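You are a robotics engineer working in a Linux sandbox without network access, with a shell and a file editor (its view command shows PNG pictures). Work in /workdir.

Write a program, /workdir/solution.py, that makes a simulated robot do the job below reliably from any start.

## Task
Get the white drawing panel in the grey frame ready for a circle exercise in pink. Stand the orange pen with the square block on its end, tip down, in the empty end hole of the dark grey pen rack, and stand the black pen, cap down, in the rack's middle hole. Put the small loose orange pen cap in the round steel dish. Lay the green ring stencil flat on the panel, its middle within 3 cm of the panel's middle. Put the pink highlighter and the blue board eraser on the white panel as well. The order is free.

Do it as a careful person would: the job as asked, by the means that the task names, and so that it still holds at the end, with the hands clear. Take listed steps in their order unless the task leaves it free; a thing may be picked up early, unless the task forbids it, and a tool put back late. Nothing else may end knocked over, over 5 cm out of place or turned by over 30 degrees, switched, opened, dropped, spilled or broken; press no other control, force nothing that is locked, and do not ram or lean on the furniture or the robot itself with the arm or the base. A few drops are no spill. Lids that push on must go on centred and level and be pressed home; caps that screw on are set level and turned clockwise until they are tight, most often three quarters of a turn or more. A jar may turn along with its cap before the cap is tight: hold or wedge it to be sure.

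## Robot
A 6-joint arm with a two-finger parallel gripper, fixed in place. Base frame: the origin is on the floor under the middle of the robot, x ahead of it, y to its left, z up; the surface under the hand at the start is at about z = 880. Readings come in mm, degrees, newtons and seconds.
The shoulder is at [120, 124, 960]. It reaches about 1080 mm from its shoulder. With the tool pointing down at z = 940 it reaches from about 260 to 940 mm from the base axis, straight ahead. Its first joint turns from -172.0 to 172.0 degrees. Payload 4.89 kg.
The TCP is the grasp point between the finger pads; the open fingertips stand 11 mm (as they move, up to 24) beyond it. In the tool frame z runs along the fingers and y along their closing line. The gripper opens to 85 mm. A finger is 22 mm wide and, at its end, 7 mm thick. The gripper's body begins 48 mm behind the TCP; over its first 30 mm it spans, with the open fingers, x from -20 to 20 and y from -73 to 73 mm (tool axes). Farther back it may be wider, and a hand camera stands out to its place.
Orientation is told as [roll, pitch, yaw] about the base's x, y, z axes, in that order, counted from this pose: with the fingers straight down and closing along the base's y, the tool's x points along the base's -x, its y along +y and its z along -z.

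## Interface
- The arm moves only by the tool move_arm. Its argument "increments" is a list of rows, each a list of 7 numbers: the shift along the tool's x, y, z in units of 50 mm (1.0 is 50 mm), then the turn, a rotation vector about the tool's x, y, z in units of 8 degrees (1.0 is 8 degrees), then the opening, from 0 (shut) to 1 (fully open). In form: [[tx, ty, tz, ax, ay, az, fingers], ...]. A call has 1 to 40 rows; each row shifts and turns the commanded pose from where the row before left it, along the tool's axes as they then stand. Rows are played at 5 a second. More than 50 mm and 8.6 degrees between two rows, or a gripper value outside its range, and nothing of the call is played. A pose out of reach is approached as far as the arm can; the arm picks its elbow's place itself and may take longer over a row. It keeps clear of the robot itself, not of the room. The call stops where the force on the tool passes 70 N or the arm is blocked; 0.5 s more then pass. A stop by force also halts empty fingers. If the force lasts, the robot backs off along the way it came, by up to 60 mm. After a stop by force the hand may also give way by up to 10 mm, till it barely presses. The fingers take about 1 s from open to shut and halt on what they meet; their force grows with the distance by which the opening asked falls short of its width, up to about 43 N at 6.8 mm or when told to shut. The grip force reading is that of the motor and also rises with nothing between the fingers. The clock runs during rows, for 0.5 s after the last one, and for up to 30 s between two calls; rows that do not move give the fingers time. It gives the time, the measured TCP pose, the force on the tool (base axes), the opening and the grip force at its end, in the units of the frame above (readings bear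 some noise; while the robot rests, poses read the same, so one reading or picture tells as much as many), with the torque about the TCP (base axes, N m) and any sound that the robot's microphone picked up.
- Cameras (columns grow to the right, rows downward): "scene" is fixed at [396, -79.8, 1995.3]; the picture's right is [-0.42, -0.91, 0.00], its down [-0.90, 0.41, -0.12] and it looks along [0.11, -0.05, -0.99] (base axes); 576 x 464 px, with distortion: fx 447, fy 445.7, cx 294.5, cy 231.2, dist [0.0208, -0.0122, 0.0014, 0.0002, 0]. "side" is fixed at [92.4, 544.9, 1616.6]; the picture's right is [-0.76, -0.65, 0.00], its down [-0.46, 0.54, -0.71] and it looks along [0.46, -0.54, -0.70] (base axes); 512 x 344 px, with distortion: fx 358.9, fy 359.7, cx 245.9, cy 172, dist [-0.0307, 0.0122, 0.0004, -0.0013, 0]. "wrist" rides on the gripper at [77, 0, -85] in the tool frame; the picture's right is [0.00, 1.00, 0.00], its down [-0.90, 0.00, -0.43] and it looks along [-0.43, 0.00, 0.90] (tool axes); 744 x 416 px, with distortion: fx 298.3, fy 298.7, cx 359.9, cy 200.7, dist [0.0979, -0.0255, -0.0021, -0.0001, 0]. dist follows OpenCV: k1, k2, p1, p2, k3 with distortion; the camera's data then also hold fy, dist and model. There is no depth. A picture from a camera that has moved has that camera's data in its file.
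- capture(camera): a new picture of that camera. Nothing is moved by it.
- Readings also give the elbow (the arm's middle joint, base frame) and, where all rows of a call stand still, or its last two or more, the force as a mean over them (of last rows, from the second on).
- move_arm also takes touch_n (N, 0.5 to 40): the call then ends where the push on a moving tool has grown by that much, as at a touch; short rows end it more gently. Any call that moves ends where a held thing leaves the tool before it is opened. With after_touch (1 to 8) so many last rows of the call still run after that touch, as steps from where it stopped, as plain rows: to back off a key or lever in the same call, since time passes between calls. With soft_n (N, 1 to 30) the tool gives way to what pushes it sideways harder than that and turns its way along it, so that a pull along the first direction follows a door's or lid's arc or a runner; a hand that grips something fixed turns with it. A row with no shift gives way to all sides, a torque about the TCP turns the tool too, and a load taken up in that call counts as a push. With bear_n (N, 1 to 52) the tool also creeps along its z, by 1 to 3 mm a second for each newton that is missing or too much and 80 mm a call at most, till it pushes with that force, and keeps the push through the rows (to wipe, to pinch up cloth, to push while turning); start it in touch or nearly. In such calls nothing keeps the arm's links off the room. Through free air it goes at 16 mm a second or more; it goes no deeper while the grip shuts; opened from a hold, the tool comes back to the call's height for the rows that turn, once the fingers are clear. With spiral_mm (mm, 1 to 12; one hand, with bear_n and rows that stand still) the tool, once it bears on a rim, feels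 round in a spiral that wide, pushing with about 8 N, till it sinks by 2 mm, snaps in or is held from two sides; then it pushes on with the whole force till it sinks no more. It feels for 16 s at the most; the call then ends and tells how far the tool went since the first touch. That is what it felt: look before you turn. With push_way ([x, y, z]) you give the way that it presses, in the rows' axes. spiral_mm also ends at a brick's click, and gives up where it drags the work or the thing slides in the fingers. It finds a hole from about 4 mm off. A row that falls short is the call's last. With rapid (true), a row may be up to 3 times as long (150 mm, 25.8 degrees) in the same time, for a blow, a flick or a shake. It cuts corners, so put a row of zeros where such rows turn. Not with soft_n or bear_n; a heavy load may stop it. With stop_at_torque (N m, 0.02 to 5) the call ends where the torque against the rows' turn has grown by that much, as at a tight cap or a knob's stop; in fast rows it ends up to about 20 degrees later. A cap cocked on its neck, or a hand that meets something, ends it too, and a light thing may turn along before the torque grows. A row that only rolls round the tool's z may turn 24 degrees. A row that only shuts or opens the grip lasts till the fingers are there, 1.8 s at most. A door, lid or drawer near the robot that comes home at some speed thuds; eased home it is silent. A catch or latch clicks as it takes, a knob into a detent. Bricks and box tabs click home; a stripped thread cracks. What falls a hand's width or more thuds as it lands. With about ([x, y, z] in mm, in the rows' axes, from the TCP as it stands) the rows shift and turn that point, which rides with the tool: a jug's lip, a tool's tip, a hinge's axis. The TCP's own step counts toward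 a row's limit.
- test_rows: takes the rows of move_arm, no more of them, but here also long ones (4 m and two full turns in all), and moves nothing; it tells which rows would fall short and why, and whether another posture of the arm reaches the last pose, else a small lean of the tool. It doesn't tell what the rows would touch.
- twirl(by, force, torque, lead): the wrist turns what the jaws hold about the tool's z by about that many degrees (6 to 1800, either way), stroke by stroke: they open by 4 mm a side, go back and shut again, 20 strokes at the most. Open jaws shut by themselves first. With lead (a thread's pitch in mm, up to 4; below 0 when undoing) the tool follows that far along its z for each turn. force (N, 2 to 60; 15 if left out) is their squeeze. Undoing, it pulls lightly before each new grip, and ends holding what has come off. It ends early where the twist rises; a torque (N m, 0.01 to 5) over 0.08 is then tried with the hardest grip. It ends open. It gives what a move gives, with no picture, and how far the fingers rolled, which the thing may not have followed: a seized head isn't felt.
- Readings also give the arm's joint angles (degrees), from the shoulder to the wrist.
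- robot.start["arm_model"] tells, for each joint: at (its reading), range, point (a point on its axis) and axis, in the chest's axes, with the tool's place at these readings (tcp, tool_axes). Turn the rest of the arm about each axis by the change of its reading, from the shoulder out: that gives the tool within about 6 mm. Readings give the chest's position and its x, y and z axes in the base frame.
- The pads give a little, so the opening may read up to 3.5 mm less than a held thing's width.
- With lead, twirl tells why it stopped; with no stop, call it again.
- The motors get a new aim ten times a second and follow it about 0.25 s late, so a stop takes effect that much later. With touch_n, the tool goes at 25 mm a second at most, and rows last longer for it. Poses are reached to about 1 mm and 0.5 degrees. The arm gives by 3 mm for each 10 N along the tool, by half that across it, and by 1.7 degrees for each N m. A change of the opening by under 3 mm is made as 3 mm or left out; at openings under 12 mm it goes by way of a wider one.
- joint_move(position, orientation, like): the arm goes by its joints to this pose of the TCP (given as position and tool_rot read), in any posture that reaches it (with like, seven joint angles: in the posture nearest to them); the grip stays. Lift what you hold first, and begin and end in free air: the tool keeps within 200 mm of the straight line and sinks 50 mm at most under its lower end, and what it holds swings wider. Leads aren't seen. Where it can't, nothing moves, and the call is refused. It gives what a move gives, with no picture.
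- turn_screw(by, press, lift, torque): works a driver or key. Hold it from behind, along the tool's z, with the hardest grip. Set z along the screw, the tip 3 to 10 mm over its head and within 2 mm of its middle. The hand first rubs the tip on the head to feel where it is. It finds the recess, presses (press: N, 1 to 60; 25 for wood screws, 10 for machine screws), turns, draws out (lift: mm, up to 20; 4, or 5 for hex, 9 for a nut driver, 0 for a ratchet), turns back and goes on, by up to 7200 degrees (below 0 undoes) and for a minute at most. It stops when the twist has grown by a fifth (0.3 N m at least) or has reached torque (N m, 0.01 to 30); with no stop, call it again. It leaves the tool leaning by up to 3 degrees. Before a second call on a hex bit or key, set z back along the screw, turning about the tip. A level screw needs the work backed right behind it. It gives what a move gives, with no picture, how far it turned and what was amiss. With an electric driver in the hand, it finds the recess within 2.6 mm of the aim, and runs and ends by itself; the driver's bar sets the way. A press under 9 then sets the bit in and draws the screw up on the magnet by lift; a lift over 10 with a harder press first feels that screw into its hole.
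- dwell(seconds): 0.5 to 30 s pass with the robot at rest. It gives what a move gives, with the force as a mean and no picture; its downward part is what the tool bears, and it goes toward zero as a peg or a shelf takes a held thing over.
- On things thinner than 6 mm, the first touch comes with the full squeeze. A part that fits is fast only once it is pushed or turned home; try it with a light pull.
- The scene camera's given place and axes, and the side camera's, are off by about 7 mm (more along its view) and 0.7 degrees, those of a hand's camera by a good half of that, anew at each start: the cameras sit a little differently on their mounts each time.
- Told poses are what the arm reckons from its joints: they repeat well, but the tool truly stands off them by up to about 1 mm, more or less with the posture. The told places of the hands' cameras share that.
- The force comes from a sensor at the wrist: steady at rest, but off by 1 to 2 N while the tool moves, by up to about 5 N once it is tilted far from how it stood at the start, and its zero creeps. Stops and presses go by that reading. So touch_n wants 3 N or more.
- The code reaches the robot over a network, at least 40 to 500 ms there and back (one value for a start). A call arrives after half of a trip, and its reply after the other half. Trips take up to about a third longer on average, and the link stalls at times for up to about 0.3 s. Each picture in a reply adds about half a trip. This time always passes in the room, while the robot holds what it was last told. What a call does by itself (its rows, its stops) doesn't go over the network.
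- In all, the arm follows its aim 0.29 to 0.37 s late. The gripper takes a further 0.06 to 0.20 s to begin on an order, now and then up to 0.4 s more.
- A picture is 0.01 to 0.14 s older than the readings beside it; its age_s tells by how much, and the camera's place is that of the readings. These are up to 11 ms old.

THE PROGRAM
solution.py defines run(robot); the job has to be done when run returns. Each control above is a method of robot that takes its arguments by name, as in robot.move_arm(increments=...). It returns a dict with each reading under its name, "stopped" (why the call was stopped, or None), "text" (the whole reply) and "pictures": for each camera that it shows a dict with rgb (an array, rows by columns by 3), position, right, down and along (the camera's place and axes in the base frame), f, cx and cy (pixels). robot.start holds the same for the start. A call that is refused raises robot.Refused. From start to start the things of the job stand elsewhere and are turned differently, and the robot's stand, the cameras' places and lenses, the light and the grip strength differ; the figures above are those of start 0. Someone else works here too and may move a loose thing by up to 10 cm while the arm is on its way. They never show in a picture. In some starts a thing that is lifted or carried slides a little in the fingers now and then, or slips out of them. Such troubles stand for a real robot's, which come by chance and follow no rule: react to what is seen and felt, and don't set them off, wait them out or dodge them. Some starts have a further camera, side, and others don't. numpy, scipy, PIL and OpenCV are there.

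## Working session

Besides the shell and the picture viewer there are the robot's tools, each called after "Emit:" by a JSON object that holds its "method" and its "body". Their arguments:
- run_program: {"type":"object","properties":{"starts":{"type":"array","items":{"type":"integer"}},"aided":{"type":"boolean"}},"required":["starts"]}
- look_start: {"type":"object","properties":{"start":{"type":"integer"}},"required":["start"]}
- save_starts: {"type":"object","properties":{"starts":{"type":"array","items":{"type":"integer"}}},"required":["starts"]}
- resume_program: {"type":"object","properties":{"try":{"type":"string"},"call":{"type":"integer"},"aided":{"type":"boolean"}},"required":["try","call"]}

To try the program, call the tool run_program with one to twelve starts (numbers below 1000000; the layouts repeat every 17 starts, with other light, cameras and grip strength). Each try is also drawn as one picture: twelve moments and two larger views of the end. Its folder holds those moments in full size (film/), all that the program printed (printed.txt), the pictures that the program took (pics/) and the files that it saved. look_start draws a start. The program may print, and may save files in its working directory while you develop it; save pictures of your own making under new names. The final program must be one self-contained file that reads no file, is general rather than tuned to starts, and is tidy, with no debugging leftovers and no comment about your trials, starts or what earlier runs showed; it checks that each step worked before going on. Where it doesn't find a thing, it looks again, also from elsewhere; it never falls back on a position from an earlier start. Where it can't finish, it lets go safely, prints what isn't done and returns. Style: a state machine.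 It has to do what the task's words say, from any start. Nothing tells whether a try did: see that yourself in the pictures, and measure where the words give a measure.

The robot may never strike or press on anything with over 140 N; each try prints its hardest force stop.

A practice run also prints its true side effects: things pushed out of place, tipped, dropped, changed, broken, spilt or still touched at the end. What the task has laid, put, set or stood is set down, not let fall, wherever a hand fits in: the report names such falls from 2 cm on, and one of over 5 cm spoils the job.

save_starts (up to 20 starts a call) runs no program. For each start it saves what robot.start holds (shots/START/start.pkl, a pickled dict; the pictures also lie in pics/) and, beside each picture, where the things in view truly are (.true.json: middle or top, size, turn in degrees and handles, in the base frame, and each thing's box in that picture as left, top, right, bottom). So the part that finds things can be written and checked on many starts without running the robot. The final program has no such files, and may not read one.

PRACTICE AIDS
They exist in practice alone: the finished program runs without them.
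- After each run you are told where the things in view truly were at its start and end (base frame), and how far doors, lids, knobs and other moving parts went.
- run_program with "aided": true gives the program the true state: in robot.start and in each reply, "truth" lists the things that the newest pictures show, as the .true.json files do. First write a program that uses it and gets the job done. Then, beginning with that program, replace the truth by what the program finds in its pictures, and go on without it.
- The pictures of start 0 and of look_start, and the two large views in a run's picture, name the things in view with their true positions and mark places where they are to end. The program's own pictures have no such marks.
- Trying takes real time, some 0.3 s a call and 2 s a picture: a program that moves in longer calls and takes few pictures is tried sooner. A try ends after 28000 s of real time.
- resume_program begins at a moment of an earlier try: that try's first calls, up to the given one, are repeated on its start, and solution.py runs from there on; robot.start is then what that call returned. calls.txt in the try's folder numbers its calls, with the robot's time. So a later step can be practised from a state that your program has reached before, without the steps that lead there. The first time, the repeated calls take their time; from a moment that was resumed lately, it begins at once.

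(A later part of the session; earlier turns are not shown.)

```bash
cd /workdir && ls && wc -l src/* && cat build.sh ed.py && cat src/a_head.py src/b_models.py
```

```text
an4.py
an4b.py
an4c.py
build.sh
dbgprog.py
ed.py
ex_drop.py
ex_ring.py
ex_ring2.py
ex_ring3.py
ex_ring4.py
ex_slip.py
exlib.py
fits.py
held.pkl
heldset.py
lg.sh
log.txt
mock.py
mont.py
o1.txt
o2.txt
pic.py
pics
prog.py
prog_old.py
replay.py
runs
shots
solution.py
src
src_bak1
start0
t_6.py
t_h.py
t_h2.py
t_k.py
t_mc.py
t_p.py
t_plan.py
t_r.py
t_rack.py
t_ringplan.py
t_scene.py
t_self.py
t_self2.py
t_self3.py
t_self4.py
t_stuck.py
tl.py
v
vis.py
  101 src/a_head.py
  124 src/b_models.py
  301 src/c_vision.py
  188 src/d_cell.py
  251 src/e_arm.py
  251 src/f_plan.py
  370 src/g_job.py
   55 src/z_debug.py
 1641 total
#!/bin/bash
cd /workdir; cat src/[a-x]_*.py > prog.py; cp prog.py solution.py
if [ "$1" = dbg ]; then cat src/z_debug.py >> solution.py; fi
def sub(f,a,b,n=1):
    p='/workdir/src/'+f; s=open(p).read()
    assert a in s,(f,a)
    assert n==0 or s.count(a)==n,(f,a,s.count(a))
    open(p,'w').write(s.replace(a,b))
def between(f,a,b,new):
    p='/workdir/src/'+f; s=open(p).read()
    i=s.index(a); j=s.index(b,i+1) if b else len(s)
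    open(p,'w').write(s[:i]+new+s[j:])
"""Gets the drawing panel ready for a circle exercise.

The scene camera gives a first idea of where things are.  The wrist camera is
then calibrated on the bench, and each thing is found from close by, by fitting
the outline of its model to the picture.  A state machine (class Job) takes the
things in turn: find, grasp, carry low, set down by touch, check.

Lengths are in mm, angles in degrees, places in the robot's base frame.
"""

import heapq
import itertools
from collections import Counter
from dataclasses import dataclass
from enum import Enum, auto
from functools import cached_property

import cv2
import numpy as np
from scipy.ndimage import map_coordinates
from scipy.optimize import least_squares, minimize
from scipy.spatial.transform import Rotation


class Setback(Exception):
    """A step did not work out."""


# --------------------------------------------------------------------------
# Geometry
# --------------------------------------------------------------------------

X, Y, Z = np.eye(3)
TOOL_DOWN = np.diag([-1.0, 1.0, -1.0])


def turn(axis, degrees):
    return cv2.Rodrigues(np.radians(degrees) * np.asarray(axis, float))[0]


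def turn_vector(axes):
    return np.degrees(Rotation.from_matrix(axes).as_rotvec())


def wrap(degrees):
    return (degrees + 180.0) % 360.0 - 180.0


def bearing(vector):
    return float(np.degrees(np.arctan2(vector[1], vector[0])))


def length(vector):
    return float(np.linalg.norm(vector))


def ramp(value, zero, one):
    return np.clip((value - zero) / (one - zero), 0.0, 1.0)


@dataclass
class Pose:
    """A place and three axes (the columns of a matrix)."""

    at: np.ndarray
    axes: np.ndarray

    def __call__(self, points):
        return np.asarray(points, float) @ self.axes.T + self.at

    def __matmul__(self, other):
        return Pose(self(other.at), self.axes @ other.axes)

    def inverse(self):
        return Pose(-self.at @ self.axes, self.axes.T)

    def shifted(self, by):
        return Pose(self.at + by, self.axes)

    def at_height(self, z):
        return self.shifted((z - self.at[2]) * Z)

    @property
    def yaw(self):
        return bearing(self.axes[:, 0])


def box(x, y, z):
    return np.array(list(itertools.product(x, y, z)), float)


def disc(radius, z, x=0.0):
    angle = np.linspace(0, 2 * np.pi, 32, endpoint=False)
    return np.column_stack([x + radius * np.cos(angle), radius * np.sin(angle), np.full(32, z)])


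def rod(start, end, radius):
    """A cylinder along x."""
    return np.vstack([disc(radius, x)[::2, [2, 0, 1]] for x in (start, end)])


# --------------------------------------------------------------------------
# What the things look like
# --------------------------------------------------------------------------

BENCH_HEIGHT = 880.0
PANEL_HALF, PANEL_TOP = np.array([84.0, 134.0]), 5.0
FRAME_HALF, FRAME_TOP = np.array([106.0, 156.0]), 10.0
RACK_HALF, RACK_TOP = np.array([106.0, 31.0]), 68.0
HOLE_PITCH, HOLE_RADIUS, HOLE_DEPTH = 42.0, 8.5, 62.0
PEN_RADIUS, PEN_TOP = 5.6, 152.0
DISH_RADIUS, DISH_TOP, DISH_FLOOR_RADIUS, DISH_FLOOR = 73.0, 42.0, 62.0, 14.0
RING_OUTER, RING_INNER = 36.0, 25.0


@dataclass
class Part:
    """A convex piece of one look, and how much it counts; below 0 it is an opening in another."""

    look: str
    points: np.ndarray
    weight: float = 1.0


@dataclass
class Model:
    """A thing in one way of resting.  Its x runs along its length, a pen's from tip to rear.

    half: its half size.  underside: stretches along x (from, to, depth under the origin);
    none if the origin is on the bench.  period: the turn after which it looks the same
    (0 if round).  ends: how much more the outline counts at the thing's two ends.
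    """

    parts: list
    half: tuple
    underside: list
    period: float
    detail: float = 3.0
    least_fit: float = 0.5
    ends: float = 0.0


def ring_model():
    parts = [Part("green", disc(RING_OUTER, 0.5)), Part("green", disc(RING_INNER, 0.5), -1.0)]
    return Model(parts, (RING_OUTER, RING_OUTER, 1.0), [(-RING_OUTER, RING_OUTER, 1.0)], 0.0)


def dish_model():
    parts = [Part("edge", disc(DISH_RADIUS, DISH_TOP)), Part("edge", disc(DISH_FLOOR_RADIUS, DISH_FLOOR), -1.0)]
    return Model(parts, (DISH_RADIUS, DISH_RADIUS, DISH_TOP), [], 0.0, detail=5.0)


def panel_model():
    x, y = PANEL_HALF
    parts = [Part("white", box((-x, x), (-y, y), (FRAME_TOP - 2.0,)))]
    return Model(parts, (*FRAME_HALF, FRAME_TOP), [], 180.0, detail=9.0)


def rack_model():
    x, y = RACK_HALF
    parts = [Part("dark", box((-x, x), (-y, y), (0.0, RACK_TOP)))]
    return Model(parts, (x, y, RACK_TOP), [], 180.0, detail=5.0)


MODELS = {
    "panel": [panel_model()],
    "rack": [rack_model()],
    "dish": [dish_model()],
    "ring": [ring_model()],
    "eraser": [
        Model([Part("blue", box((-49.5, 49.5), (-20.5, 20.5), (-7.0, 13.0)))],
              (51.0, 22.0, 14.0), [(-50.0, 50.0, 14.0)], 180.0, least_fit=0.4)
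    ],
    "highlighter": [
        Model([Part("pink", rod(-58, 58, 8.5))], (67.0, 8.5, 8.5), [(-60.0, 60.0, 8.5)], 180.0)
    ],
    "cap": [
        Model([Part("vermilion", rod(-13.5, 13.5, PEN_RADIUS)[:, [1, 2, 0]])],
              (PEN_RADIUS, PEN_RADIUS, 13.5), [(-1.0, 1.0, 13.5)], 0.0),
        Model([Part("vermilion", rod(-13.5, 13.5, PEN_RADIUS))],
              (13.5, PEN_RADIUS, PEN_RADIUS), [(-13.0, 13.0, PEN_RADIUS)], 180.0),
    ],
    "black pen": [
        Model([Part("slim", rod(-72.5, 41.5, PEN_RADIUS)), Part("beige", rod(49, 67.5, PEN_RADIUS), 2.5)],
              (72.5, PEN_RADIUS, PEN_RADIUS), [(-68.0, 68.0, PEN_RADIUS)], 360.0)
    ],
    "orange pen": [
        Model([Part("orange", rod(-49.5, 39.5, PEN_RADIUS)),
               Part("orange", box((43.5, 68.5), (-12.5, 12.5), (-12.5, 12.5)))],
              (68.5, 12.5, 12.5), [(-49.5, 40.0, PEN_RADIUS), (43.5, 68.5, 12.5)], 360.0)
    ],
}

# The pens as the wrist camera sees them in the fingers.
HELD = {
    "black pen": Model([Part("slim", np.vstack([rod(-71.5, -71.5, 3.0), rod(-67.5, -8, PEN_RADIUS)])),
                        Part("beige", box((50.0, 68.5), (-PEN_RADIUS, PEN_RADIUS), (4.0,)), 0.7)],
                       (72.5, PEN_RADIUS, PEN_RADIUS), [], 360.0, detail=1.6, ends=8.0),
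    "orange pen": Model([Part("orange", np.vstack([rod(-49.0, -49.0, 5.0), box((38.0,), (-5.2, 5.2), (4.0,))])),
                         Part("orange", box((44.0, 68.0), (-12.0, 12.0), (12.5,)), 0.3)],
                        (68.5, 12.5, 12.5), [], 360.0, detail=1.6, ends=8.0),
}
HOLE = Model([Part("black", disc(HOLE_RADIUS, 0.0))], (HOLE_RADIUS, HOLE_RADIUS, 0.0), [], 0.0)


@dataclass
class Sighting:
    model: Model
    pose: Pose
    fit: float = 0.0


def is_upright(pose):
    """Whether a pen stands on its tip."""
    return pose.axes[2, 0] > 0.9


def hull(model):
    """Points on the outside of a thing."""
    x, y, z = model.half
    if not model.period:
        return np.vstack([disc(x, -z)[::2], disc(x, z)[::2]])
    return box(np.linspace(-x, x, 11), (-y, y), (-z, z))
```

```bash
cd /workdir && cat src/c_vision.py
```

```text
# --------------------------------------------------------------------------
# Pictures
# --------------------------------------------------------------------------

# Hue, hue tolerance and half of the usual saturation, in the plane log(R/G), log(B/G).
COLOURS = {
    "green": (-163.0, 16.0, 0.22),
    "blue": (122.0, 16.0, 0.22),
    "pink": (21.0, 11.0, 0.17),
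    "orange": (-60.0, 11.0, 0.36),
    "vermilion": (-24.0, 9.0, 0.28),
    "beige": (-65.0, 22.0, 0.10),
}


def finger_reach(opening):
    """How far the fingertips stand beyond the TCP."""
    return float(np.interp(opening, [0, 20, 30, 44, 60, 72, 85], [24.4, 24.4, 23.7, 22.0, 19.1, 15.8, 11.1]))


def fingertips(opening):
    """The outer corners of the fingertips, in the tool's frame."""
    return box((-11, 11), (-opening / 2 - 7, opening / 2 + 7), (finger_reach(opening),))


class View:
    """One picture with its camera."""

    def __init__(self, picture):
        self.rgb = np.asarray(picture["rgb"], np.float32)
        axes = np.column_stack([picture["right"], picture["down"], picture["along"]])
        self.told = Pose(np.array(picture["position"], float), Rotation.from_matrix(axes).as_matrix())
        self.camera = self.told
        self.focal = np.array([picture["f"], picture.get("fy", picture["f"])], float)
        self.middle = np.array([picture["cx"], picture["cy"]], float)
        self.dist = np.array(picture.get("dist", np.zeros(5)), float)
        self.open = np.ones(self.rgb.shape[:2], np.float32)
        self.maps = {}

    def project(self, points):
        seen = self.camera.inverse()(points)
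        depth = np.maximum(seen[..., 2], 1.0)
        x, y = (np.clip(seen[..., i] / depth, -1.6, 1.6) for i in (0, 1))
        k1, k2, p1, p2, k3 = self.dist
        r2 = np.minimum(x * x + y * y, 2.4)
        radial = 1 + r2 * (k1 + r2 * (k2 + r2 * k3))
        bent = [x * radial + 2 * p1 * x * y + p2 * (r2 + 2 * x * x),
                y * radial + 2 * p2 * x * y + p1 * (r2 + 2 * y * y)]
        return np.stack(bent, axis=-1) * self.focal + self.middle

    def pixel_size(self, point):
        return max(float(self.camera.inverse()(point)[2]), 30.0) / self.focal[0]

    def hide_fingers(self, tool, opening):
        """Marks the part of a wrist picture that the gripper fills."""
        tip, inner = finger_reach(opening) + 2, opening / 2 - 1
        for side in (-1, 1):
            pad = box((-13, 13), side * np.array([inner, inner + 14]), (tip - 36, tip))
            links = np.vstack([box((-16, 16), side * np.array([inner - 2, inner + 26]), (tip - 32,)),
                               box((-20, 20), side * np.array([8, 78]), (-50,))])
            for points in (pad, links):
                outline = cv2.convexHull(self.project(tool(points)).astype(np.int32))
                cv2.fillConvexPoly(self.open, outline, 0.0)

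    def sample(self, image, pixels):
        return map_coordinates(image, [pixels[..., 1], pixels[..., 0]], order=1, mode="constant")

    def top_view(self, image, places):
        pixels = self.project(places).astype(np.float32)
        return cv2.remap(image, pixels[..., 0], pixels[..., 1], cv2.INTER_LINEAR)

    @cached_property
    def plain(self):
        """The pixels that are neither dark nor burnt out; most of them are grey."""
        brightest = self.rgb.max(axis=2)
        return (brightest > 70) & (brightest < 245) | (brightest == np.median(brightest).round())

    @cached_property
    def chroma(self):
        logs = np.log(cv2.GaussianBlur(self.rgb, (0, 0), 0.6) + 12.0)
        chroma = logs[..., [0, 2]] - logs[..., [1]]
        return chroma - np.median(chroma[self.plain], axis=0)

    @cached_property
    def light(self):
        logs = np.log(cv2.GaussianBlur(self.rgb.mean(axis=2), (0, 0), 0.6) + 12.0)
        return logs - np.median(logs[self.plain])

    def looks(self, look):
        """A map that is higher, by about 1, where the picture has this look."""
        if look not in self.maps:
            self.maps[look] = self._look_map(look).astype(np.float32)
        return self.maps[look]

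    def _look_map(self, look):
        red, blue = self.chroma[..., 0], self.chroma[..., 1]
        strength = np.hypot(red, blue)
        grey = ramp(strength, 0.35, 0.2)
        if look in COLOURS:
            hue, tolerance, half = COLOURS[look]
            off = np.abs(wrap(np.degrees(np.arctan2(blue, red)) - hue))
            found = ramp(strength, 0.6 * half, 1.4 * half) * ramp(off, 1.6 * tolerance, tolerance)
            return found * ramp(strength, 0.6, 0.4) if look == "beige" else found
        if look == "white":
            tint = cv2.GaussianBlur(0.5 * red + 0.85 * blue, (0, 0), 1.0)
            return np.clip(tint / 0.045, -1.2, 1.4) * grey
        if look == "slim":
            height = max(self.camera.at[2] - BENCH_HEIGHT, 100.0)
            size = 2 * int(14.0 * self.focal[0] / height) + 3
            kernel = cv2.getStructuringElement(cv2.MORPH_ELLIPSE, (size, size))
            return ramp(cv2.morphologyEx(self.light, cv2.MORPH_BLACKHAT, kernel), 0.12, 0.6) * grey
        if look == "dark":
            return ramp(self.light, -0.25, -0.65)
        if look == "black":
            return -self.light / 0.5
        return np.clip(-self.light / 0.25, -1.0, 2.0)


def outline_fit(view, model, pose, reach):
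    """How well the picture changes across the model's outline: 1 is a full step all round.

    Gives the mean over the whole outline, and the share of the outline that is in view.
    """
    steps = np.array([0.35, 0.7, 1.0]) * max(reach / view.pixel_size(pose.at), 1.5)
    lengthwise = view.project(pose(X)) - view.project(pose.at)
    lengthwise /= length(lengthwise) + 1e-9
    gain = total = seen = 0.0
    for part in model.parts:
        corners = cv2.convexHull(view.project(pose(part.points)).astype(np.float32))[:, 0].astype(float)
        sides = np.roll(corners, -1, axis=0) - corners
        spans = np.linalg.norm(sides, axis=1) + 1e-9
        reached = np.cumsum(spans)
        along = (np.arange(160) + 0.5) / 160 * reached[-1]
        side = np.searchsorted(reached, along)
        way = sides[side] / spans[side, None]
        points = corners[side] + way * (along - reached[side] + spans[side])[:, None]
        normals = way[:, ::-1] * (1.0, -1.0)
        outward = steps[:, None, None] * normals
        image = view.looks(part.look)
        step = (view.sample(image, points - outward) - view.sample(image, points + outward)).mean(axis=0)
        step = np.abs(step) if part.look == "edge" else np.sign(part.weight) * step
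        visible = view.sample(view.open, points - outward[-1]) * view.sample(view.open, points + outward[-1])
        weights = abs(part.weight) * reached[-1] * (1 + model.ends * (normals @ lengthwise) ** 2)
        gain += weights @ (1.25 * np.tanh(step / 0.9) * visible)
        seen += weights @ visible
        total += weights.sum()
    return gain / total, seen / total


def fit_outline(view, model, place, scales, stiffness=0.0):
    """Fits place(change) to the picture; scales are the changes that move it by about 1 mm."""
    scales = np.array(scales, float)

    def misfit(change, reach):
        return stiffness * np.sum(change ** 2) - outline_fit(view, model, place(change * scales), reach)[0]

    change = np.zeros(len(scales))
    for reach in (2.0 * model.detail, model.detail):
        simplex = np.vstack([change, change + 0.8 * reach * np.eye(len(scales))])
        options = {"initial_simplex": simplex, "xatol": 0.05, "fatol": 1e-3, "maxfev": 80 * len(scales)}
        change = minimize(misfit, change, args=(reach,), method="Nelder-Mead", options=options).x
    pose = place(change * scales)
    fit, seen = outline_fit(view, model, pose, model.detail)
    return Sighting(model, pose, fit / max(seen, 0.7))


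def fit_held(view, model, tool, held):
    """A pen's pose in the fingers, between which it may have slid and turned."""
    hinge = held.inverse().at[0] * X

    def place(change):
        slide, pivot, aside, skew = change
        turned = Pose(hinge + aside * Y, turn(Z, skew) @ turn(Y, pivot))
        return tool @ held @ turned @ Pose(slide * X - hinge, np.eye(3))

    def fit_near(start):
        found = fit_outline(view, model, lambda change: place(change + start), (1.0, 1.5, 0.5, 0.3), 1e-4)
        return found.fit - 0.002 * np.abs(start).sum(), found.pose

    starts = sorted(itertools.product(range(-21, 22, 3), range(-45, 16, 3), [0], [0]),
                    key=lambda start: -outline_fit(view, model, place(start), 3.5)[0])
    fit, pose = max(map(fit_near, [(0, 0, 0, 0), *starts[:3]]), key=lambda found: found[0])
    if fit < 0.3:
        raise Setback("the pen is not seen in the fingers")
    return tool.inverse() @ pose


def fit_hole(view, hole):
    """The middle of a hole's mouth, from a place near by."""
    found = fit_outline(view, HOLE, lambda change: Pose(hole + (*change, 0.0), np.eye(3)), (1.0, 1.0))
    if found.fit < HOLE.least_fit:
        raise Setback("the hole is not where it was")
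    return found.pose.at


def fit_standing(view, model, hole):
    """The pose of a pen that stands in this hole, or None."""
    mouth = HOLE_DEPTH - model.half[0]
    parts = [Part(part.look, np.maximum(part.points, (mouth + 12, -99, -99)), part.weight) for part in model.parts]

    def place(change):
        axes = turn((*change[:2], 0.0), 1.0) @ turn(Z, bearing(hole - view.camera.at)) @ turn(Y, -90)
        return Pose(hole + (*change[2:], 0.0), axes) @ Pose(-mouth * X, np.eye(3))

    visible = Model(parts, model.half, [], 0.0, detail=4.0)
    found = fit_outline(view, visible, place, (1.0, 1.0, 0.5, 0.5), stiffness=2e-4)
    return found.pose if found.fit > 0.4 else None


def template(model, look, yaw, step):
    """The model's parts of one look from above: positive on them, negative around them."""
    margin = 2.5 * model.detail
    half = int((length(model.half[:2]) + margin) / step) + 2
    filled = np.zeros((2 * half + 1, 2 * half + 1), np.uint8)
    for part in model.parts:
        if part.look == look:
            corners = ((part.points @ turn(Z, yaw).T)[:, :2] / step + half) * 16
            cv2.fillConvexPoly(filled, cv2.convexHull(corners.astype(np.int32)), int(part.weight > 0), shift=4)
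    around = (cv2.distanceTransform(1 - filled, cv2.DIST_L2, 3) * step <= margin) & (filled == 0)
    return (filled / filled.sum() - around / around.sum()).astype(np.float32)


def likely_places(view, model, middle, radius, height, allowed, count):
    """The places (x, y, yaw) where the model, seen from above, matches best."""
    step = max(model.detail * 0.7, radius / 300.0)
    offsets = np.arange(-radius - model.half[0], radius + model.half[0], step)
    xs, ys = np.meshgrid(middle[0] + offsets, middle[1] + offsets)
    places = np.stack([xs, ys, np.full_like(xs, height)], axis=-1)
    looks = sorted({part.look for part in model.parts})
    tops = {look: view.top_view(view.looks(look) * view.open, places) for look in looks}
    if any(np.ptp(top) < 0.3 for top in tops.values()):
        return []
    turn_step = np.clip(1.2 * np.degrees(model.detail * 2 / max(model.half[:2])), 4.0, 30.0)
    yaws = np.arange(0.0, model.period, turn_step) if model.period else [0.0]
    best, best_yaw = np.full(xs.shape, -np.inf), np.zeros(xs.shape)
    for yaw in yaws:
        match = np.mean([cv2.filter2D(tops[look], -1, template(model, look, yaw, step),
                                      borderType=cv2.BORDER_CONSTANT) for look in looks], axis=0)
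        best_yaw[match > best] = yaw
        best = np.maximum(best, match)
    best[(view.top_view(view.open, places) < 0.5) | ~allowed(places)] = -np.inf
    found = []
    while len(found) < count and best.max() > 0.15:
        peak = np.unravel_index(best.argmax(), best.shape)
        found.append((xs[peak], ys[peak], best_yaw[peak]))
        best[np.hypot(xs - xs[peak], ys - ys[peak]) < max(0.6 * max(model.half[:2]), 20.0)] = -np.inf
    return found


def calibrate_mount(views, middle):
    """Finds how the wrist camera truly sits, from marks on the bench seen in several views.

    Gives the correction in the camera's own axes and the height of the bench, or None.
    """
    offsets = np.arange(-260.0, 260.0)
    xs, ys = np.meshgrid(middle[0] + offsets, middle[1] + offsets)
    places = np.stack([xs, ys, np.full_like(xs, middle[2])], axis=-1)
    patch, roam = 11, 15
    tops = [cv2.GaussianBlur(view.top_view(view.light, places), (0, 0), 1.0) for view in views]
    room = np.ones((2 * (patch + roam) + 1,) * 2, np.uint8)
    clear = [cv2.erode((view.top_view(view.open, places) > 0.99).astype(np.uint8), room, borderValue=0)
             for view in views]
    pairs = []
    for first, second in itertools.combinations(range(len(views)), 2):
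        marks = cv2.goodFeaturesToTrack(tops[first], 80, 0.02, 18, mask=clear[first] & clear[second],
                                        blockSize=9)
        for u, v in [] if marks is None else marks[:, 0].astype(int):
            window = patch + roam
            match = cv2.matchTemplate(tops[second][v - window:v + window + 1, u - window:u + window + 1],
                                      tops[first][v - patch:v + patch + 1, u - patch:u + patch + 1],
                                      cv2.TM_CCOEFF_NORMED)
            _, peak, _, (i, j) = cv2.minMaxLoc(match)
            if peak > 0.85 and 0 < i < 2 * roam and 0 < j < 2 * roam:
                fine = [(a - c) / (2 * (a - 2 * b + c) - 1e-9)
                        for a, b, c in (match[j, i - 1:i + 2], match[j - 1:j + 2, i])]
                moved = places[v, u] + (i - roam + fine[0], j - roam + fine[1], 0.0)
                pairs.append([(views[k].told, views[k].camera.inverse()(point))
                              for k, point in ((first, places[v, u]), (second, moved))])
    if len(pairs) < 40:
        return None
    origins = np.array([[told.at for told, _ in pair] for pair in pairs])
    axes = np.array([[told.axes for told, _ in pair] for pair in pairs])
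    rays = np.array([[ray for _, ray in pair] for pair in pairs])

    def gaps(values):
        starts = origins + axes @ values[:3]
        ways = np.einsum("pkij,pkj->pki", axes @ turn(values[3:6], 1.0), rays)
        hits = starts + ways * ((middle[2] + values[6] - starts[..., 2]) / ways[..., 2])[..., None]
        return (hits[:, 0] - hits[:, 1])[:, :2]

    def residuals(values):
        return np.concatenate([gaps(values).ravel(), values / [4, 4, 6, 0.4, 0.4, 0.4, 6]])

    values = np.zeros(7)
    for tolerance in (4.0, 1.5, 0.7):
        values = least_squares(residuals, values, loss="cauchy", f_scale=tolerance).x
    if np.sum(np.linalg.norm(gaps(values), axis=1) < 1.5) < 30:
        return None
    return Pose(values[:3], turn(values[3:6], 1.0)), middle[2] + values[6]
```

```bash
cd /workdir && cat src/d_cell.py src/e_arm.py
```

```text
# --------------------------------------------------------------------------
# The bench and what is on it
# --------------------------------------------------------------------------

# The bench and what is bolted to it, from the middle of the drawing frame (x away from
# the bench's front edge).  Fixtures: x, y, yaw, half length, half width, bottom, top.
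WORK_AREA = np.array([(-450.0, 330.0), (-795.0, 445.0)])
FIXTURES = [
    (-79, 222, 45, 62, 24, 0, 285),      # wire stands
    (21, 272, 45, 62, 24, 0, 305),
    (-160, 425, 0, 26, 26, 0, 1200),     # posts
    (-160, -775, 0, 26, 26, 0, 1200),
    (-151, 401, 0, 50, 50, 290, 520),    # guard switch
    (400, 425, 0, 560, 16, 0, 1200),     # side walls
    (400, -775, 0, 560, 16, 0, 1200),
    (400, 270, 0, 150, 45, 0, 260),      # ramp
    (115, -700, 0, 52, 72, 0, 45),       # tray
    (25, -675, 0, 25, 110, 0, 28),       # wand
]


def obstacle(middle, yaw, half, bottom, top, corner=0.0, wall=0.0):
    """An upright prism with round corners; with a wall it is hollow."""
    return [*middle[:2], np.cos(np.radians(yaw)), np.sin(np.radians(yaw)), *half[:2], bottom, top, corner, wall]


def distances(points, obstacles, widen=0.0):
    """From each point to the nearest obstacle, these being widened sideways."""
    x, y, cos, sin, half_x, half_y, bottom, top, corner, wall = np.array(obstacles, float).T
    dx, dy, z = points[..., 0, None] - x, points[..., 1, None] - y, points[..., 2, None]
    u = np.abs(dx * cos + dy * sin) - half_x + corner
    v = np.abs(dy * cos - dx * sin) - half_y + corner
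    flat = np.hypot(np.maximum(u, 0), np.maximum(v, 0)) + np.minimum(np.maximum(u, v), 0) - corner
    flat = np.where(wall > 0, np.abs(flat + wall / 2) - wall / 2, flat) - widen
    steep = np.maximum(bottom - z, z - top)
    apart = np.hypot(np.maximum(flat, 0), np.maximum(steep, 0)) + np.minimum(np.maximum(flat, steep), 0)
    return apart.min(axis=-1)


class Bench:
    """Where things were last seen."""

    def __init__(self):
        self.height = BENCH_HEIGHT
        self.seen = {}

    def pose(self, name):
        return self.seen[name].pose

    def note(self, name, sighting):
        """Keeps the panel's x pointing away from the robot, and the rack's as it was."""
        pose = sighting.pose
        if name == "panel":
            ahead = pose.at * (1, 1, 0)
        elif name == "rack" and name in self.seen:
            ahead = self.pose(name).axes[:, 0]
        else:
            ahead = pose.axes[:, 0]
        if pose.axes[:, 0] @ ahead < 0:
            sighting.pose = Pose(pose.at, turn(Z, 180) @ pose.axes)
        self.seen[name] = sighting

    def covers(self, points, margin=0.0):
        if "panel" not in self.seen:
            return np.ones(np.shape(points)[:-1], bool)
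        local = self.pose("panel").inverse()(points)[..., :2]
        return np.all((local > WORK_AREA[:, 0] + margin) & (local < WORK_AREA[:, 1] - margin), axis=-1)

    def surface(self, points):
        """The height of what a small thing would rest on at these points."""
        heights = np.zeros(np.shape(points)[:-1])
        if "panel" in self.seen:
            local = np.abs(self.pose("panel").inverse()(points)[..., :2])
            heights[np.all(local < FRAME_HALF, axis=-1)] = FRAME_TOP
            heights[np.all(local < PANEL_HALF, axis=-1)] = PANEL_TOP
        if "dish" in self.seen:
            heights[np.linalg.norm((points - self.pose("dish").at)[..., :2], axis=-1) < DISH_FLOOR_RADIUS] = DISH_FLOOR
        return self.height + heights

    def resting(self, model, x, y, yaw):
        """The pose of a thing that rests at this place; over an edge it leans."""
        pose = Pose(np.array([x, y, self.height]), turn(Z, yaw))
        if not model.underside:
            return pose
        if not model.period:
            rim = disc(model.half[0], 0.0)
            heights = self.surface(pose.at + rim)
            if np.ptp(heights) > 0:
                pose = Pose(pose.at, turn(Z, bearing((heights - heights.mean()) @ rim)))
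        along, depth = np.vstack([np.linspace((start, depth), (end, depth), 24)
                                  for start, end, depth in model.underside]).T
        heights = self.surface(pose(np.outer(along, X))) + depth
        back, front = along < 0, along > 0
        slopes = (heights[front] - heights[back, None]) / (along[front] - along[back, None])
        middles = heights[back, None] - slopes * along[back, None]
        lean = np.degrees(np.arctan(slopes.flat[middles.argmax()]))
        return Pose(pose.at, pose.axes @ turn(Y, -lean)).at_height(middles.max())

    def hole(self, index):
        """The mouth of a hole of the rack; 0 is the middle one, 2 the end one that is empty at first."""
        return self.pose("rack")((index * HOLE_PITCH, 0.0, RACK_TOP))

    def obstacles(self, without=()):
        floor = self.height
        found = [obstacle(SHOULDER, 0, (BASE_RADIUS, BASE_RADIUS), 0, SHOULDER[2] + 110, BASE_RADIUS)]
        for name, sighting in self.seen.items():
            pose, half = sighting.pose, sighting.model.half
            if name in without:
                continue
            if name == "panel":
                found.append(obstacle(pose.at, pose.yaw, FRAME_HALF, floor - 50, floor + FRAME_TOP,
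                                      wall=FRAME_HALF[0] - PANEL_HALF[0]))
                found += [obstacle(pose((x, y, 0)), pose.yaw + yaw, size, floor + bottom - 50, floor + top)
                          for x, y, yaw, *size, bottom, top in FIXTURES]
            elif name == "rack":
                found.append(obstacle(pose.at, pose.yaw, RACK_HALF, floor - 50, floor + RACK_TOP))
                radius = PEN_RADIUS + 3
                found += [obstacle(self.hole(index), 0, (radius, radius), floor, floor + PEN_TOP, radius)
                          for index in (-2, -1, 1)]
            elif name == "dish":
                found.append(obstacle(pose.at, 0, (DISH_RADIUS + 3,) * 2, floor - 50, floor + DISH_TOP,
                                      DISH_RADIUS + 3, DISH_RADIUS + 3 - DISH_FLOOR_RADIUS))
            else:
                flat = Pose(pose.at, turn(Z, pose.yaw))
                size = np.abs(flat.inverse()(pose(box(*[(-h, h) for h in half])))).max(axis=0)
                corner = 0.0 if sighting.model.period else min(size[:2])
                found.append(obstacle(pose.at, pose.yaw, size, floor - 50, pose.at[2] + size[2], corner))
        return found

    def refit(self, view, model, x, y, yaw):
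        """Fits a resting thing to a picture, from a place near by."""
        def place(change):
            shift = turn(Z, yaw) @ (change[0], change[1], 0.0)
            return self.resting(model, x + shift[0], y + shift[1], yaw + sum(change[2:]))

        scales = [1.0, 1.0] + [np.degrees(1.5 / max(model.half[:2]))] * bool(model.period)
        return fit_outline(view, model, place, scales)

    def search(self, view, name, middle, radius):
        """All that looks like the thing within this radius, the best first."""
        found = []
        for rank, model in enumerate(MODELS[name]):
            height = self.height + (model.underside[0][2] if model.underside else 0.6 * model.half[2])
            for place in likely_places(view, model, middle, radius, height, self.covers, 3):
                sighting = self.refit(view, model, *place)
                sighting.fit -= 0.04 * rank
                if sighting.fit > model.least_fit:
                    found.append(sighting)
        return sorted(found, key=lambda sighting: -sighting.fit)

    def notice(self, view, name, middle, radius):
        """Notes the thing if a close view shows it clearly."""
        found = self.search(view, name, middle, radius)
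        if not found or found[0].fit < found[0].model.least_fit + 0.1:
            return False
        self.note(name, found[0])
        return True

    def refresh(self, view, besides):
        """Notes where the other loose things in a close view now are."""
        for name, sighting in list(self.seen.items()):
            pose, model = sighting.pose, sighting.model
            if name in (besides, "panel") or is_upright(pose) or view.pixel_size(pose.at) > 1.5:
                continue
            fit, in_view = outline_fit(view, model, pose, model.detail)
            if in_view > 0.95 and fit < model.least_fit:
                self.notice(view, name, pose.at, 130.0)

    def orient_rack(self, view):
        """Turns the rack's x toward the end hole that is empty, and so black in its middle."""
        light = [view.sample(view.light, view.project(self.hole(index) + disc(3.0, 0.0))).mean()
                 for index in (-2, 2)]
        if light[0] < light[1]:
            self.seen["rack"].pose = self.pose("rack") @ Pose(np.zeros(3), turn(Z, 180))

    def in_place(self, name):
        pose, on_panel = self.pose(name), self.pose("panel").inverse()
        if name.endswith("pen"):
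            return is_upright(pose)
        if name == "cap":
            return "dish" in self.seen and length((pose.at - self.pose("dish").at)[:2]) < DISH_FLOOR_RADIUS - 4
        if name == "ring":
            return length(on_panel(pose.at)[:2]) < 21.0
        edges = on_panel(pose(hull(self.seen[name].model)))[:, :2]
        return (np.all(np.abs(edges) < PANEL_HALF + 1) and np.all(np.abs(edges.mean(axis=0)) < PANEL_HALF - 16)
                and np.linalg.norm(edges, axis=1).min() > RING_OUTER + 14)


# --------------------------------------------------------------------------
# The arm's shape, and ways that keep it clear
# --------------------------------------------------------------------------

SHOULDER = np.array([60.0, 0.0, 960.0])
SIDE_OFFSET, UPPER_ARM, FOREARM, WRIST_LINK, TOOL_LENGTH = 134.0, 425.0, 392.0, 100.0, 242.0
JOINT_RANGES = np.array([(-166, 166), (-52, 108), (14, 152), (-60, 265), (25, 139), (-170, 170)])
BASE_RADIUS, LINK_RADIUS = 175.0, 62.0
FULL_OPENING = 85.0


def posture(at, axes):
    """The joint angles for a series of tool poses, and points along the arm's outer links."""
    def dot(first, second):
        return np.sum(first * second, axis=-1)

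    pointing = axes[:, :, 2]
    wrist = at - TOOL_LENGTH * pointing - SHOULDER
    aside = np.arcsin(SIDE_OFFSET / np.maximum(np.hypot(wrist[:, 0], wrist[:, 1]), SIDE_OFFSET))
    swing = np.arctan2(wrist[:, 1], wrist[:, 0]) - aside
    ahead = np.column_stack([np.cos(swing), np.sin(swing), 0 * swing])
    side = np.cross(Z, ahead)
    link = np.cross(pointing, side)
    link /= np.linalg.norm(link, axis=1, keepdims=True) + 1e-9
    end = wrist - WRIST_LINK * link - SIDE_OFFSET * side
    bend = np.arccos(np.clip((dot(end, end) - UPPER_ARM ** 2 - FOREARM ** 2) / (2 * UPPER_ARM * FOREARM), -1, 1))
    lean = np.arctan2(dot(end, ahead), end[:, 2]) - np.arctan2(FOREARM * np.sin(bend),
                                                               UPPER_ARM + FOREARM * np.cos(bend))
    nod = lean + bend + np.arctan2(link[:, 2], dot(link, ahead))
    spin = np.arctan2(dot(link, axes[:, :, 1]), -dot(link, axes[:, :, 0]))
    joints = np.degrees(np.column_stack([swing, lean, bend, nod, np.arccos(dot(pointing, side)), spin]))
    elbow = UPPER_ARM * (np.sin(lean)[:, None] * ahead + np.cos(lean)[:, None] * Z)
    points = [wrist, wrist - 40 * pointing, wrist - WRIST_LINK * link, wrist - 1.3 * WRIST_LINK * link,
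              end + 65 * side, end - 35 * side] + [end + share * (elbow - end) for share in np.arange(0, 1.1, 0.2)]
    return joints, np.stack(points, axis=1) + SHOULDER


def joint_margin(joints, links):
    """By how many degrees the joints are within their ranges, and clear of the robot's mast and its head."""
    swing, lean = joints[:, :2].T
    limits = [swing - np.interp(lean, [-8, 0, 20, 27, 44], [-103, -107, -107, -108.5, -115]),
              swing - np.interp(links[:, 4, 2], [1350, 1380, 1470], [-120, -103, -84]),
              lean - np.interp(swing, [18, 26, 40, 80, 100], [-52, -24, -14, -9, -3])]
    return np.column_stack([joints - JOINT_RANGES[:, 0], JOINT_RANGES[:, 1] - joints, *limits]).min(axis=1)


def hand_shape(opening):
    """Balls (x, y, z, radius) that fill the gripper and its camera, in the tool's frame."""
    tip, inner = finger_reach(opening), opening / 2
    pad = [(x, inner + 3.5, tip - back, 4.0) for x in (-7, 0, 7) for back in (4, 12, 21, 30)]
    links = [(x, y, z, 12.0) for x in (-8, 8) for y, z in
             [(inner + 11, tip - 42), *np.linspace((inner + 18, tip - 56), (60, -80), 4), (35, -80)]]
    finger = np.array(pad + links)
    body = [(0, 0, -88, 40), (0, 0, -125, 46), (0, 0, -165, 46), (0, 0, -205, 48),
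            (82, 0, -96, 32), (50, 0, -110, 28)]
    return np.vstack([finger, finger * (1, -1, 1, 1), body])


@dataclass
class Room:
    """What a hand of some shape has to keep clear of, and by how much sideways and in height."""

    obstacles: list
    floor: float
    shape: np.ndarray
    sideways: float
    above: float

    def slack(self, at, axes):
        """For each of a series of tool poses: by how much it is clear, and by how much in reach."""
        joints, links = posture(at, axes)
        balls = np.concatenate([np.einsum("nij,kj->nki", axes, self.shape[:, :3]) + at[:, None], links], axis=1)
        radii = np.concatenate([self.shape[:, 3], np.full(links.shape[1], LINK_RADIUS)])
        apart = distances(balls, self.obstacles, self.sideways - self.above) - self.above
        slack = (np.minimum(apart, balls[..., 2] - self.floor + 2.0) - radii).min(axis=1)
        return np.column_stack([slack, joint_margin(joints, links)])

    def fits(self, *poses):
        return all(self.slack(pose.at[None], pose.axes[None]).min() > 0 for pose in poses)


class Move:
    """The tool's way from one pose to another.

    A station on it has five numbers: the place of the foot (a point that rides
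    with the tool), and the shares of the turn about the vertical and of the lean.
    """

    def __init__(self, start, goal, foot=(0.0, 0.0, 0.0)):
        self.foot = np.array(foot, float)
        self.ends = np.array([(*start(foot), 0, 0), (*goal(foot), 1, 1)])
        self.yaw, goal_yaw = self.unwound_yaw(start), self.unwound_yaw(goal)
        self.swing = goal_yaw - self.yaw
        self.stance = turn(Z, -self.yaw) @ start.axes
        self.lean = turn_vector(turn(Z, -goal_yaw) @ goal.axes @ self.stance.T)

    @staticmethod
    def unwound_yaw(pose):
        """The tool's yaw, counted so that going from one to another keeps the last joint in range."""
        joints = posture(pose.at[None], pose.axes[None])[0][0]
        rough = joints[0] - joints[-1]
        return rough + wrap(bearing(pose.axes[:, 1]) - 90 - rough)

    def poses(self, stations):
        """The tool's places and axes at these stations."""
        swings = Rotation.from_rotvec(np.radians(np.outer(self.yaw + stations[:, 3] * self.swing, Z)))
        leans = Rotation.from_rotvec(np.radians(np.outer(stations[:, 4], self.lean)))
        axes = (swings * leans).as_matrix() @ self.stance
        return stations[:, :3] - axes @ self.foot, axes

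    def way(self, stations=None, step=44.0, turn_step=7.2):
        """The poses through the stations, or straight to the goal; each stretch starts and ends gently."""
        stations = self.ends if stations is None else stations
        series = [np.array(stations[:1], float)]
        for first, second in zip(stations, stations[1:]):
            change = np.subtract(second, first)
            angle = abs(change[3] * self.swing) + abs(change[4]) * length(self.lean)
            steps = max((length(change[:3]) + np.radians(angle) * length(self.foot)) / step, angle / turn_step)
            shares = np.cumsum([0.4] + [1.0] * int(np.ceil(steps - 0.8)) + [0.4])
            series.append(first + np.outer(shares / shares[-1], change))
        return self.poses(np.vstack(series))

    def is_clear(self, room, first, second):
        """Out of a tight place a way counts as clear as long as it gets no tighter."""
        for step in (80.0, 14.0):
            at, axes = self.way([first, second], step, 0.35 * step)
            slack = room.slack(at, axes)
            if np.any(slack < np.minimum(np.maximum.accumulate(slack) - 1.0, 0.0)):
                return False
            if np.abs(np.diff(posture(at, axes)[0], axis=0)).max() > 180:
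                return False
        return True

    def waypoints(self, heights):
        """Stations spread around the straight line, at these heights, with and without the lean."""
        first, last = self.ends[:, :2]
        span = length(last - first) + 1e-6
        along = turn(Z, bearing(last - first))[:2, :2]
        places = [(*first, 0.0), (*last, 1.0)] + [(*(first + near[:2]), 0.0) for near in disc(100.0, 0.0)[::2]]
        for ahead, aside in itertools.product(np.arange(-150, span + 200, 90), np.arange(-360, 361, 90)):
            places.append((*(first + along @ (ahead, aside)), np.clip(ahead / span, 0, 1)))
        leans = (0, 1) if length(self.lean) > 15 else (1,)
        return [(x, y, z, share, lean) for x, y, share in places for z in heights for lean in leans]

    def search(self, room, heights, height_cost=0.0, allowed=None):
        """The stations of a short clear way (A*), or None."""
        if not height_cost and self.is_clear(room, *self.ends):
            return self.ends
        nodes = np.array(self.waypoints({*heights, *self.ends[:, 2]}))
        if allowed:
            nodes = nodes[allowed(nodes[:, :3])]
        free = np.concatenate([room.slack(*self.poses(part)).min(axis=1) > 0 for part in np.array_split(nodes, 20)])
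        nodes = np.vstack([self.ends, nodes[free]])
        rate = 1 + height_cost * (np.maximum(nodes[:, 2] - min(heights), 0) + 0.5 * length(self.lean) * nodes[:, 4])
        turning = 2.0 * np.array([abs(self.swing), length(self.lean)])

        def costs_from(node):
            change = np.abs(nodes - nodes[node])
            flat = np.hypot(change[:, 0], change[:, 1])
            return flat * np.maximum(rate, rate[node]) + change[:, 2] + change[:, 3:] @ turning

        ahead = 1.3 * (np.linalg.norm(nodes[:, :3] - nodes[1, :3], axis=1) + (1 - nodes[:, 3:]) @ turning)
        queue, reached, checks = [(0.0, 0.0, (0,))], np.zeros(len(nodes), bool), 0
        while queue and checks < 900:
            _, cost, path = heapq.heappop(queue)
            node = path[-1]
            if reached[node]:
                continue
            checks += 1
            if node and not self.is_clear(room, nodes[path[-2]], nodes[node]):
                continue
            if node == 1:
                return nodes[list(path)]
            reached[node] = True
            change, costs = nodes - nodes[node], cost + 40 + costs_from(node)
            in_line = (np.hypot(change[:, 0], change[:, 1]) < 1) | (np.abs(change[:, 2]) < 1)
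            for other in np.flatnonzero(in_line & (change[:, 4] >= 0) & ~reached):
                heapq.heappush(queue, (costs[other] + ahead[other], costs[other], (*path, other)))
        return None


# --------------------------------------------------------------------------
# The robot
# --------------------------------------------------------------------------


class Arm:
    """Moves the robot along poses and takes its pictures."""

    def __init__(self, robot):
        self.robot = robot
        self.reading = robot.start
        self.aim, self.asked = self.tool, FULL_OPENING
        self.mount_error = Pose(np.zeros(3), np.eye(3))

    @property
    def tool(self):
        axes = Rotation.from_euler("xyz", self.reading["tool_rot"], degrees=True).as_matrix() @ TOOL_DOWN
        return Pose(np.array(self.reading["position"], float), axes)

    @property
    def opening(self):
        return float(self.reading["opening"])

    def play(self, steps, **options):
        """Tells whether the steps ended at a touch; any other stop is a setback."""
        rows = [[*map(float, step), self.asked / FULL_OPENING] for step in steps]
        self.reading = self.robot.move_arm(increments=rows, **options)
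        stopped = self.reading["stopped"]
        if stopped or np.any(steps):
            self.aim = self.tool
        if stopped and not ("touch_n" in options and "as was asked" in stopped):
            raise Setback(stopped)
        return bool(stopped)

    def follow(self, at, axes, **options):
        for first in range(1, len(at), 36):
            steps, here = [], self.aim
            for there in map(Pose, at[first:first + 36], axes[first:first + 36]):
                change = here.inverse() @ there
                shift, spin = change.at / 50.0, turn_vector(change.axes) / 8.0
                parts = int(max(length(shift), length(spin))) + 1
                steps += [np.concatenate([shift, spin]) / parts] * parts
                here = there
            if self.play((steps + [np.zeros(6)] * 2)[:40], **options):
                return True
        if length(self.tool.at - at[-1]) > 8.0 and not options:
            raise Setback("the arm fell short of a pose")
        return False

    def go(self, goal):
        self.follow(*Move(self.tool, goal).way())

    def lower(self, by, force=4.0):
        """Lowers the tool slowly, and tells whether it touched something."""
        return self.follow(*Move(self.tool, self.tool.shifted(-by * Z)).way(step=3.5), touch_n=force)

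    def set_opening(self, opening):
        self.asked = opening
        self.play([np.zeros(6)] * 3)

    def look(self, camera="wrist", at_fingers=False):
        self.reading = {**self.reading, **self.robot.capture(camera=camera)}
        view = View(self.reading["pictures"][camera])
        if camera == "wrist":
            view.camera = view.told @ self.mount_error
            if not at_fingers:
                view.hide_fingers(self.tool, self.opening)
        return view
```

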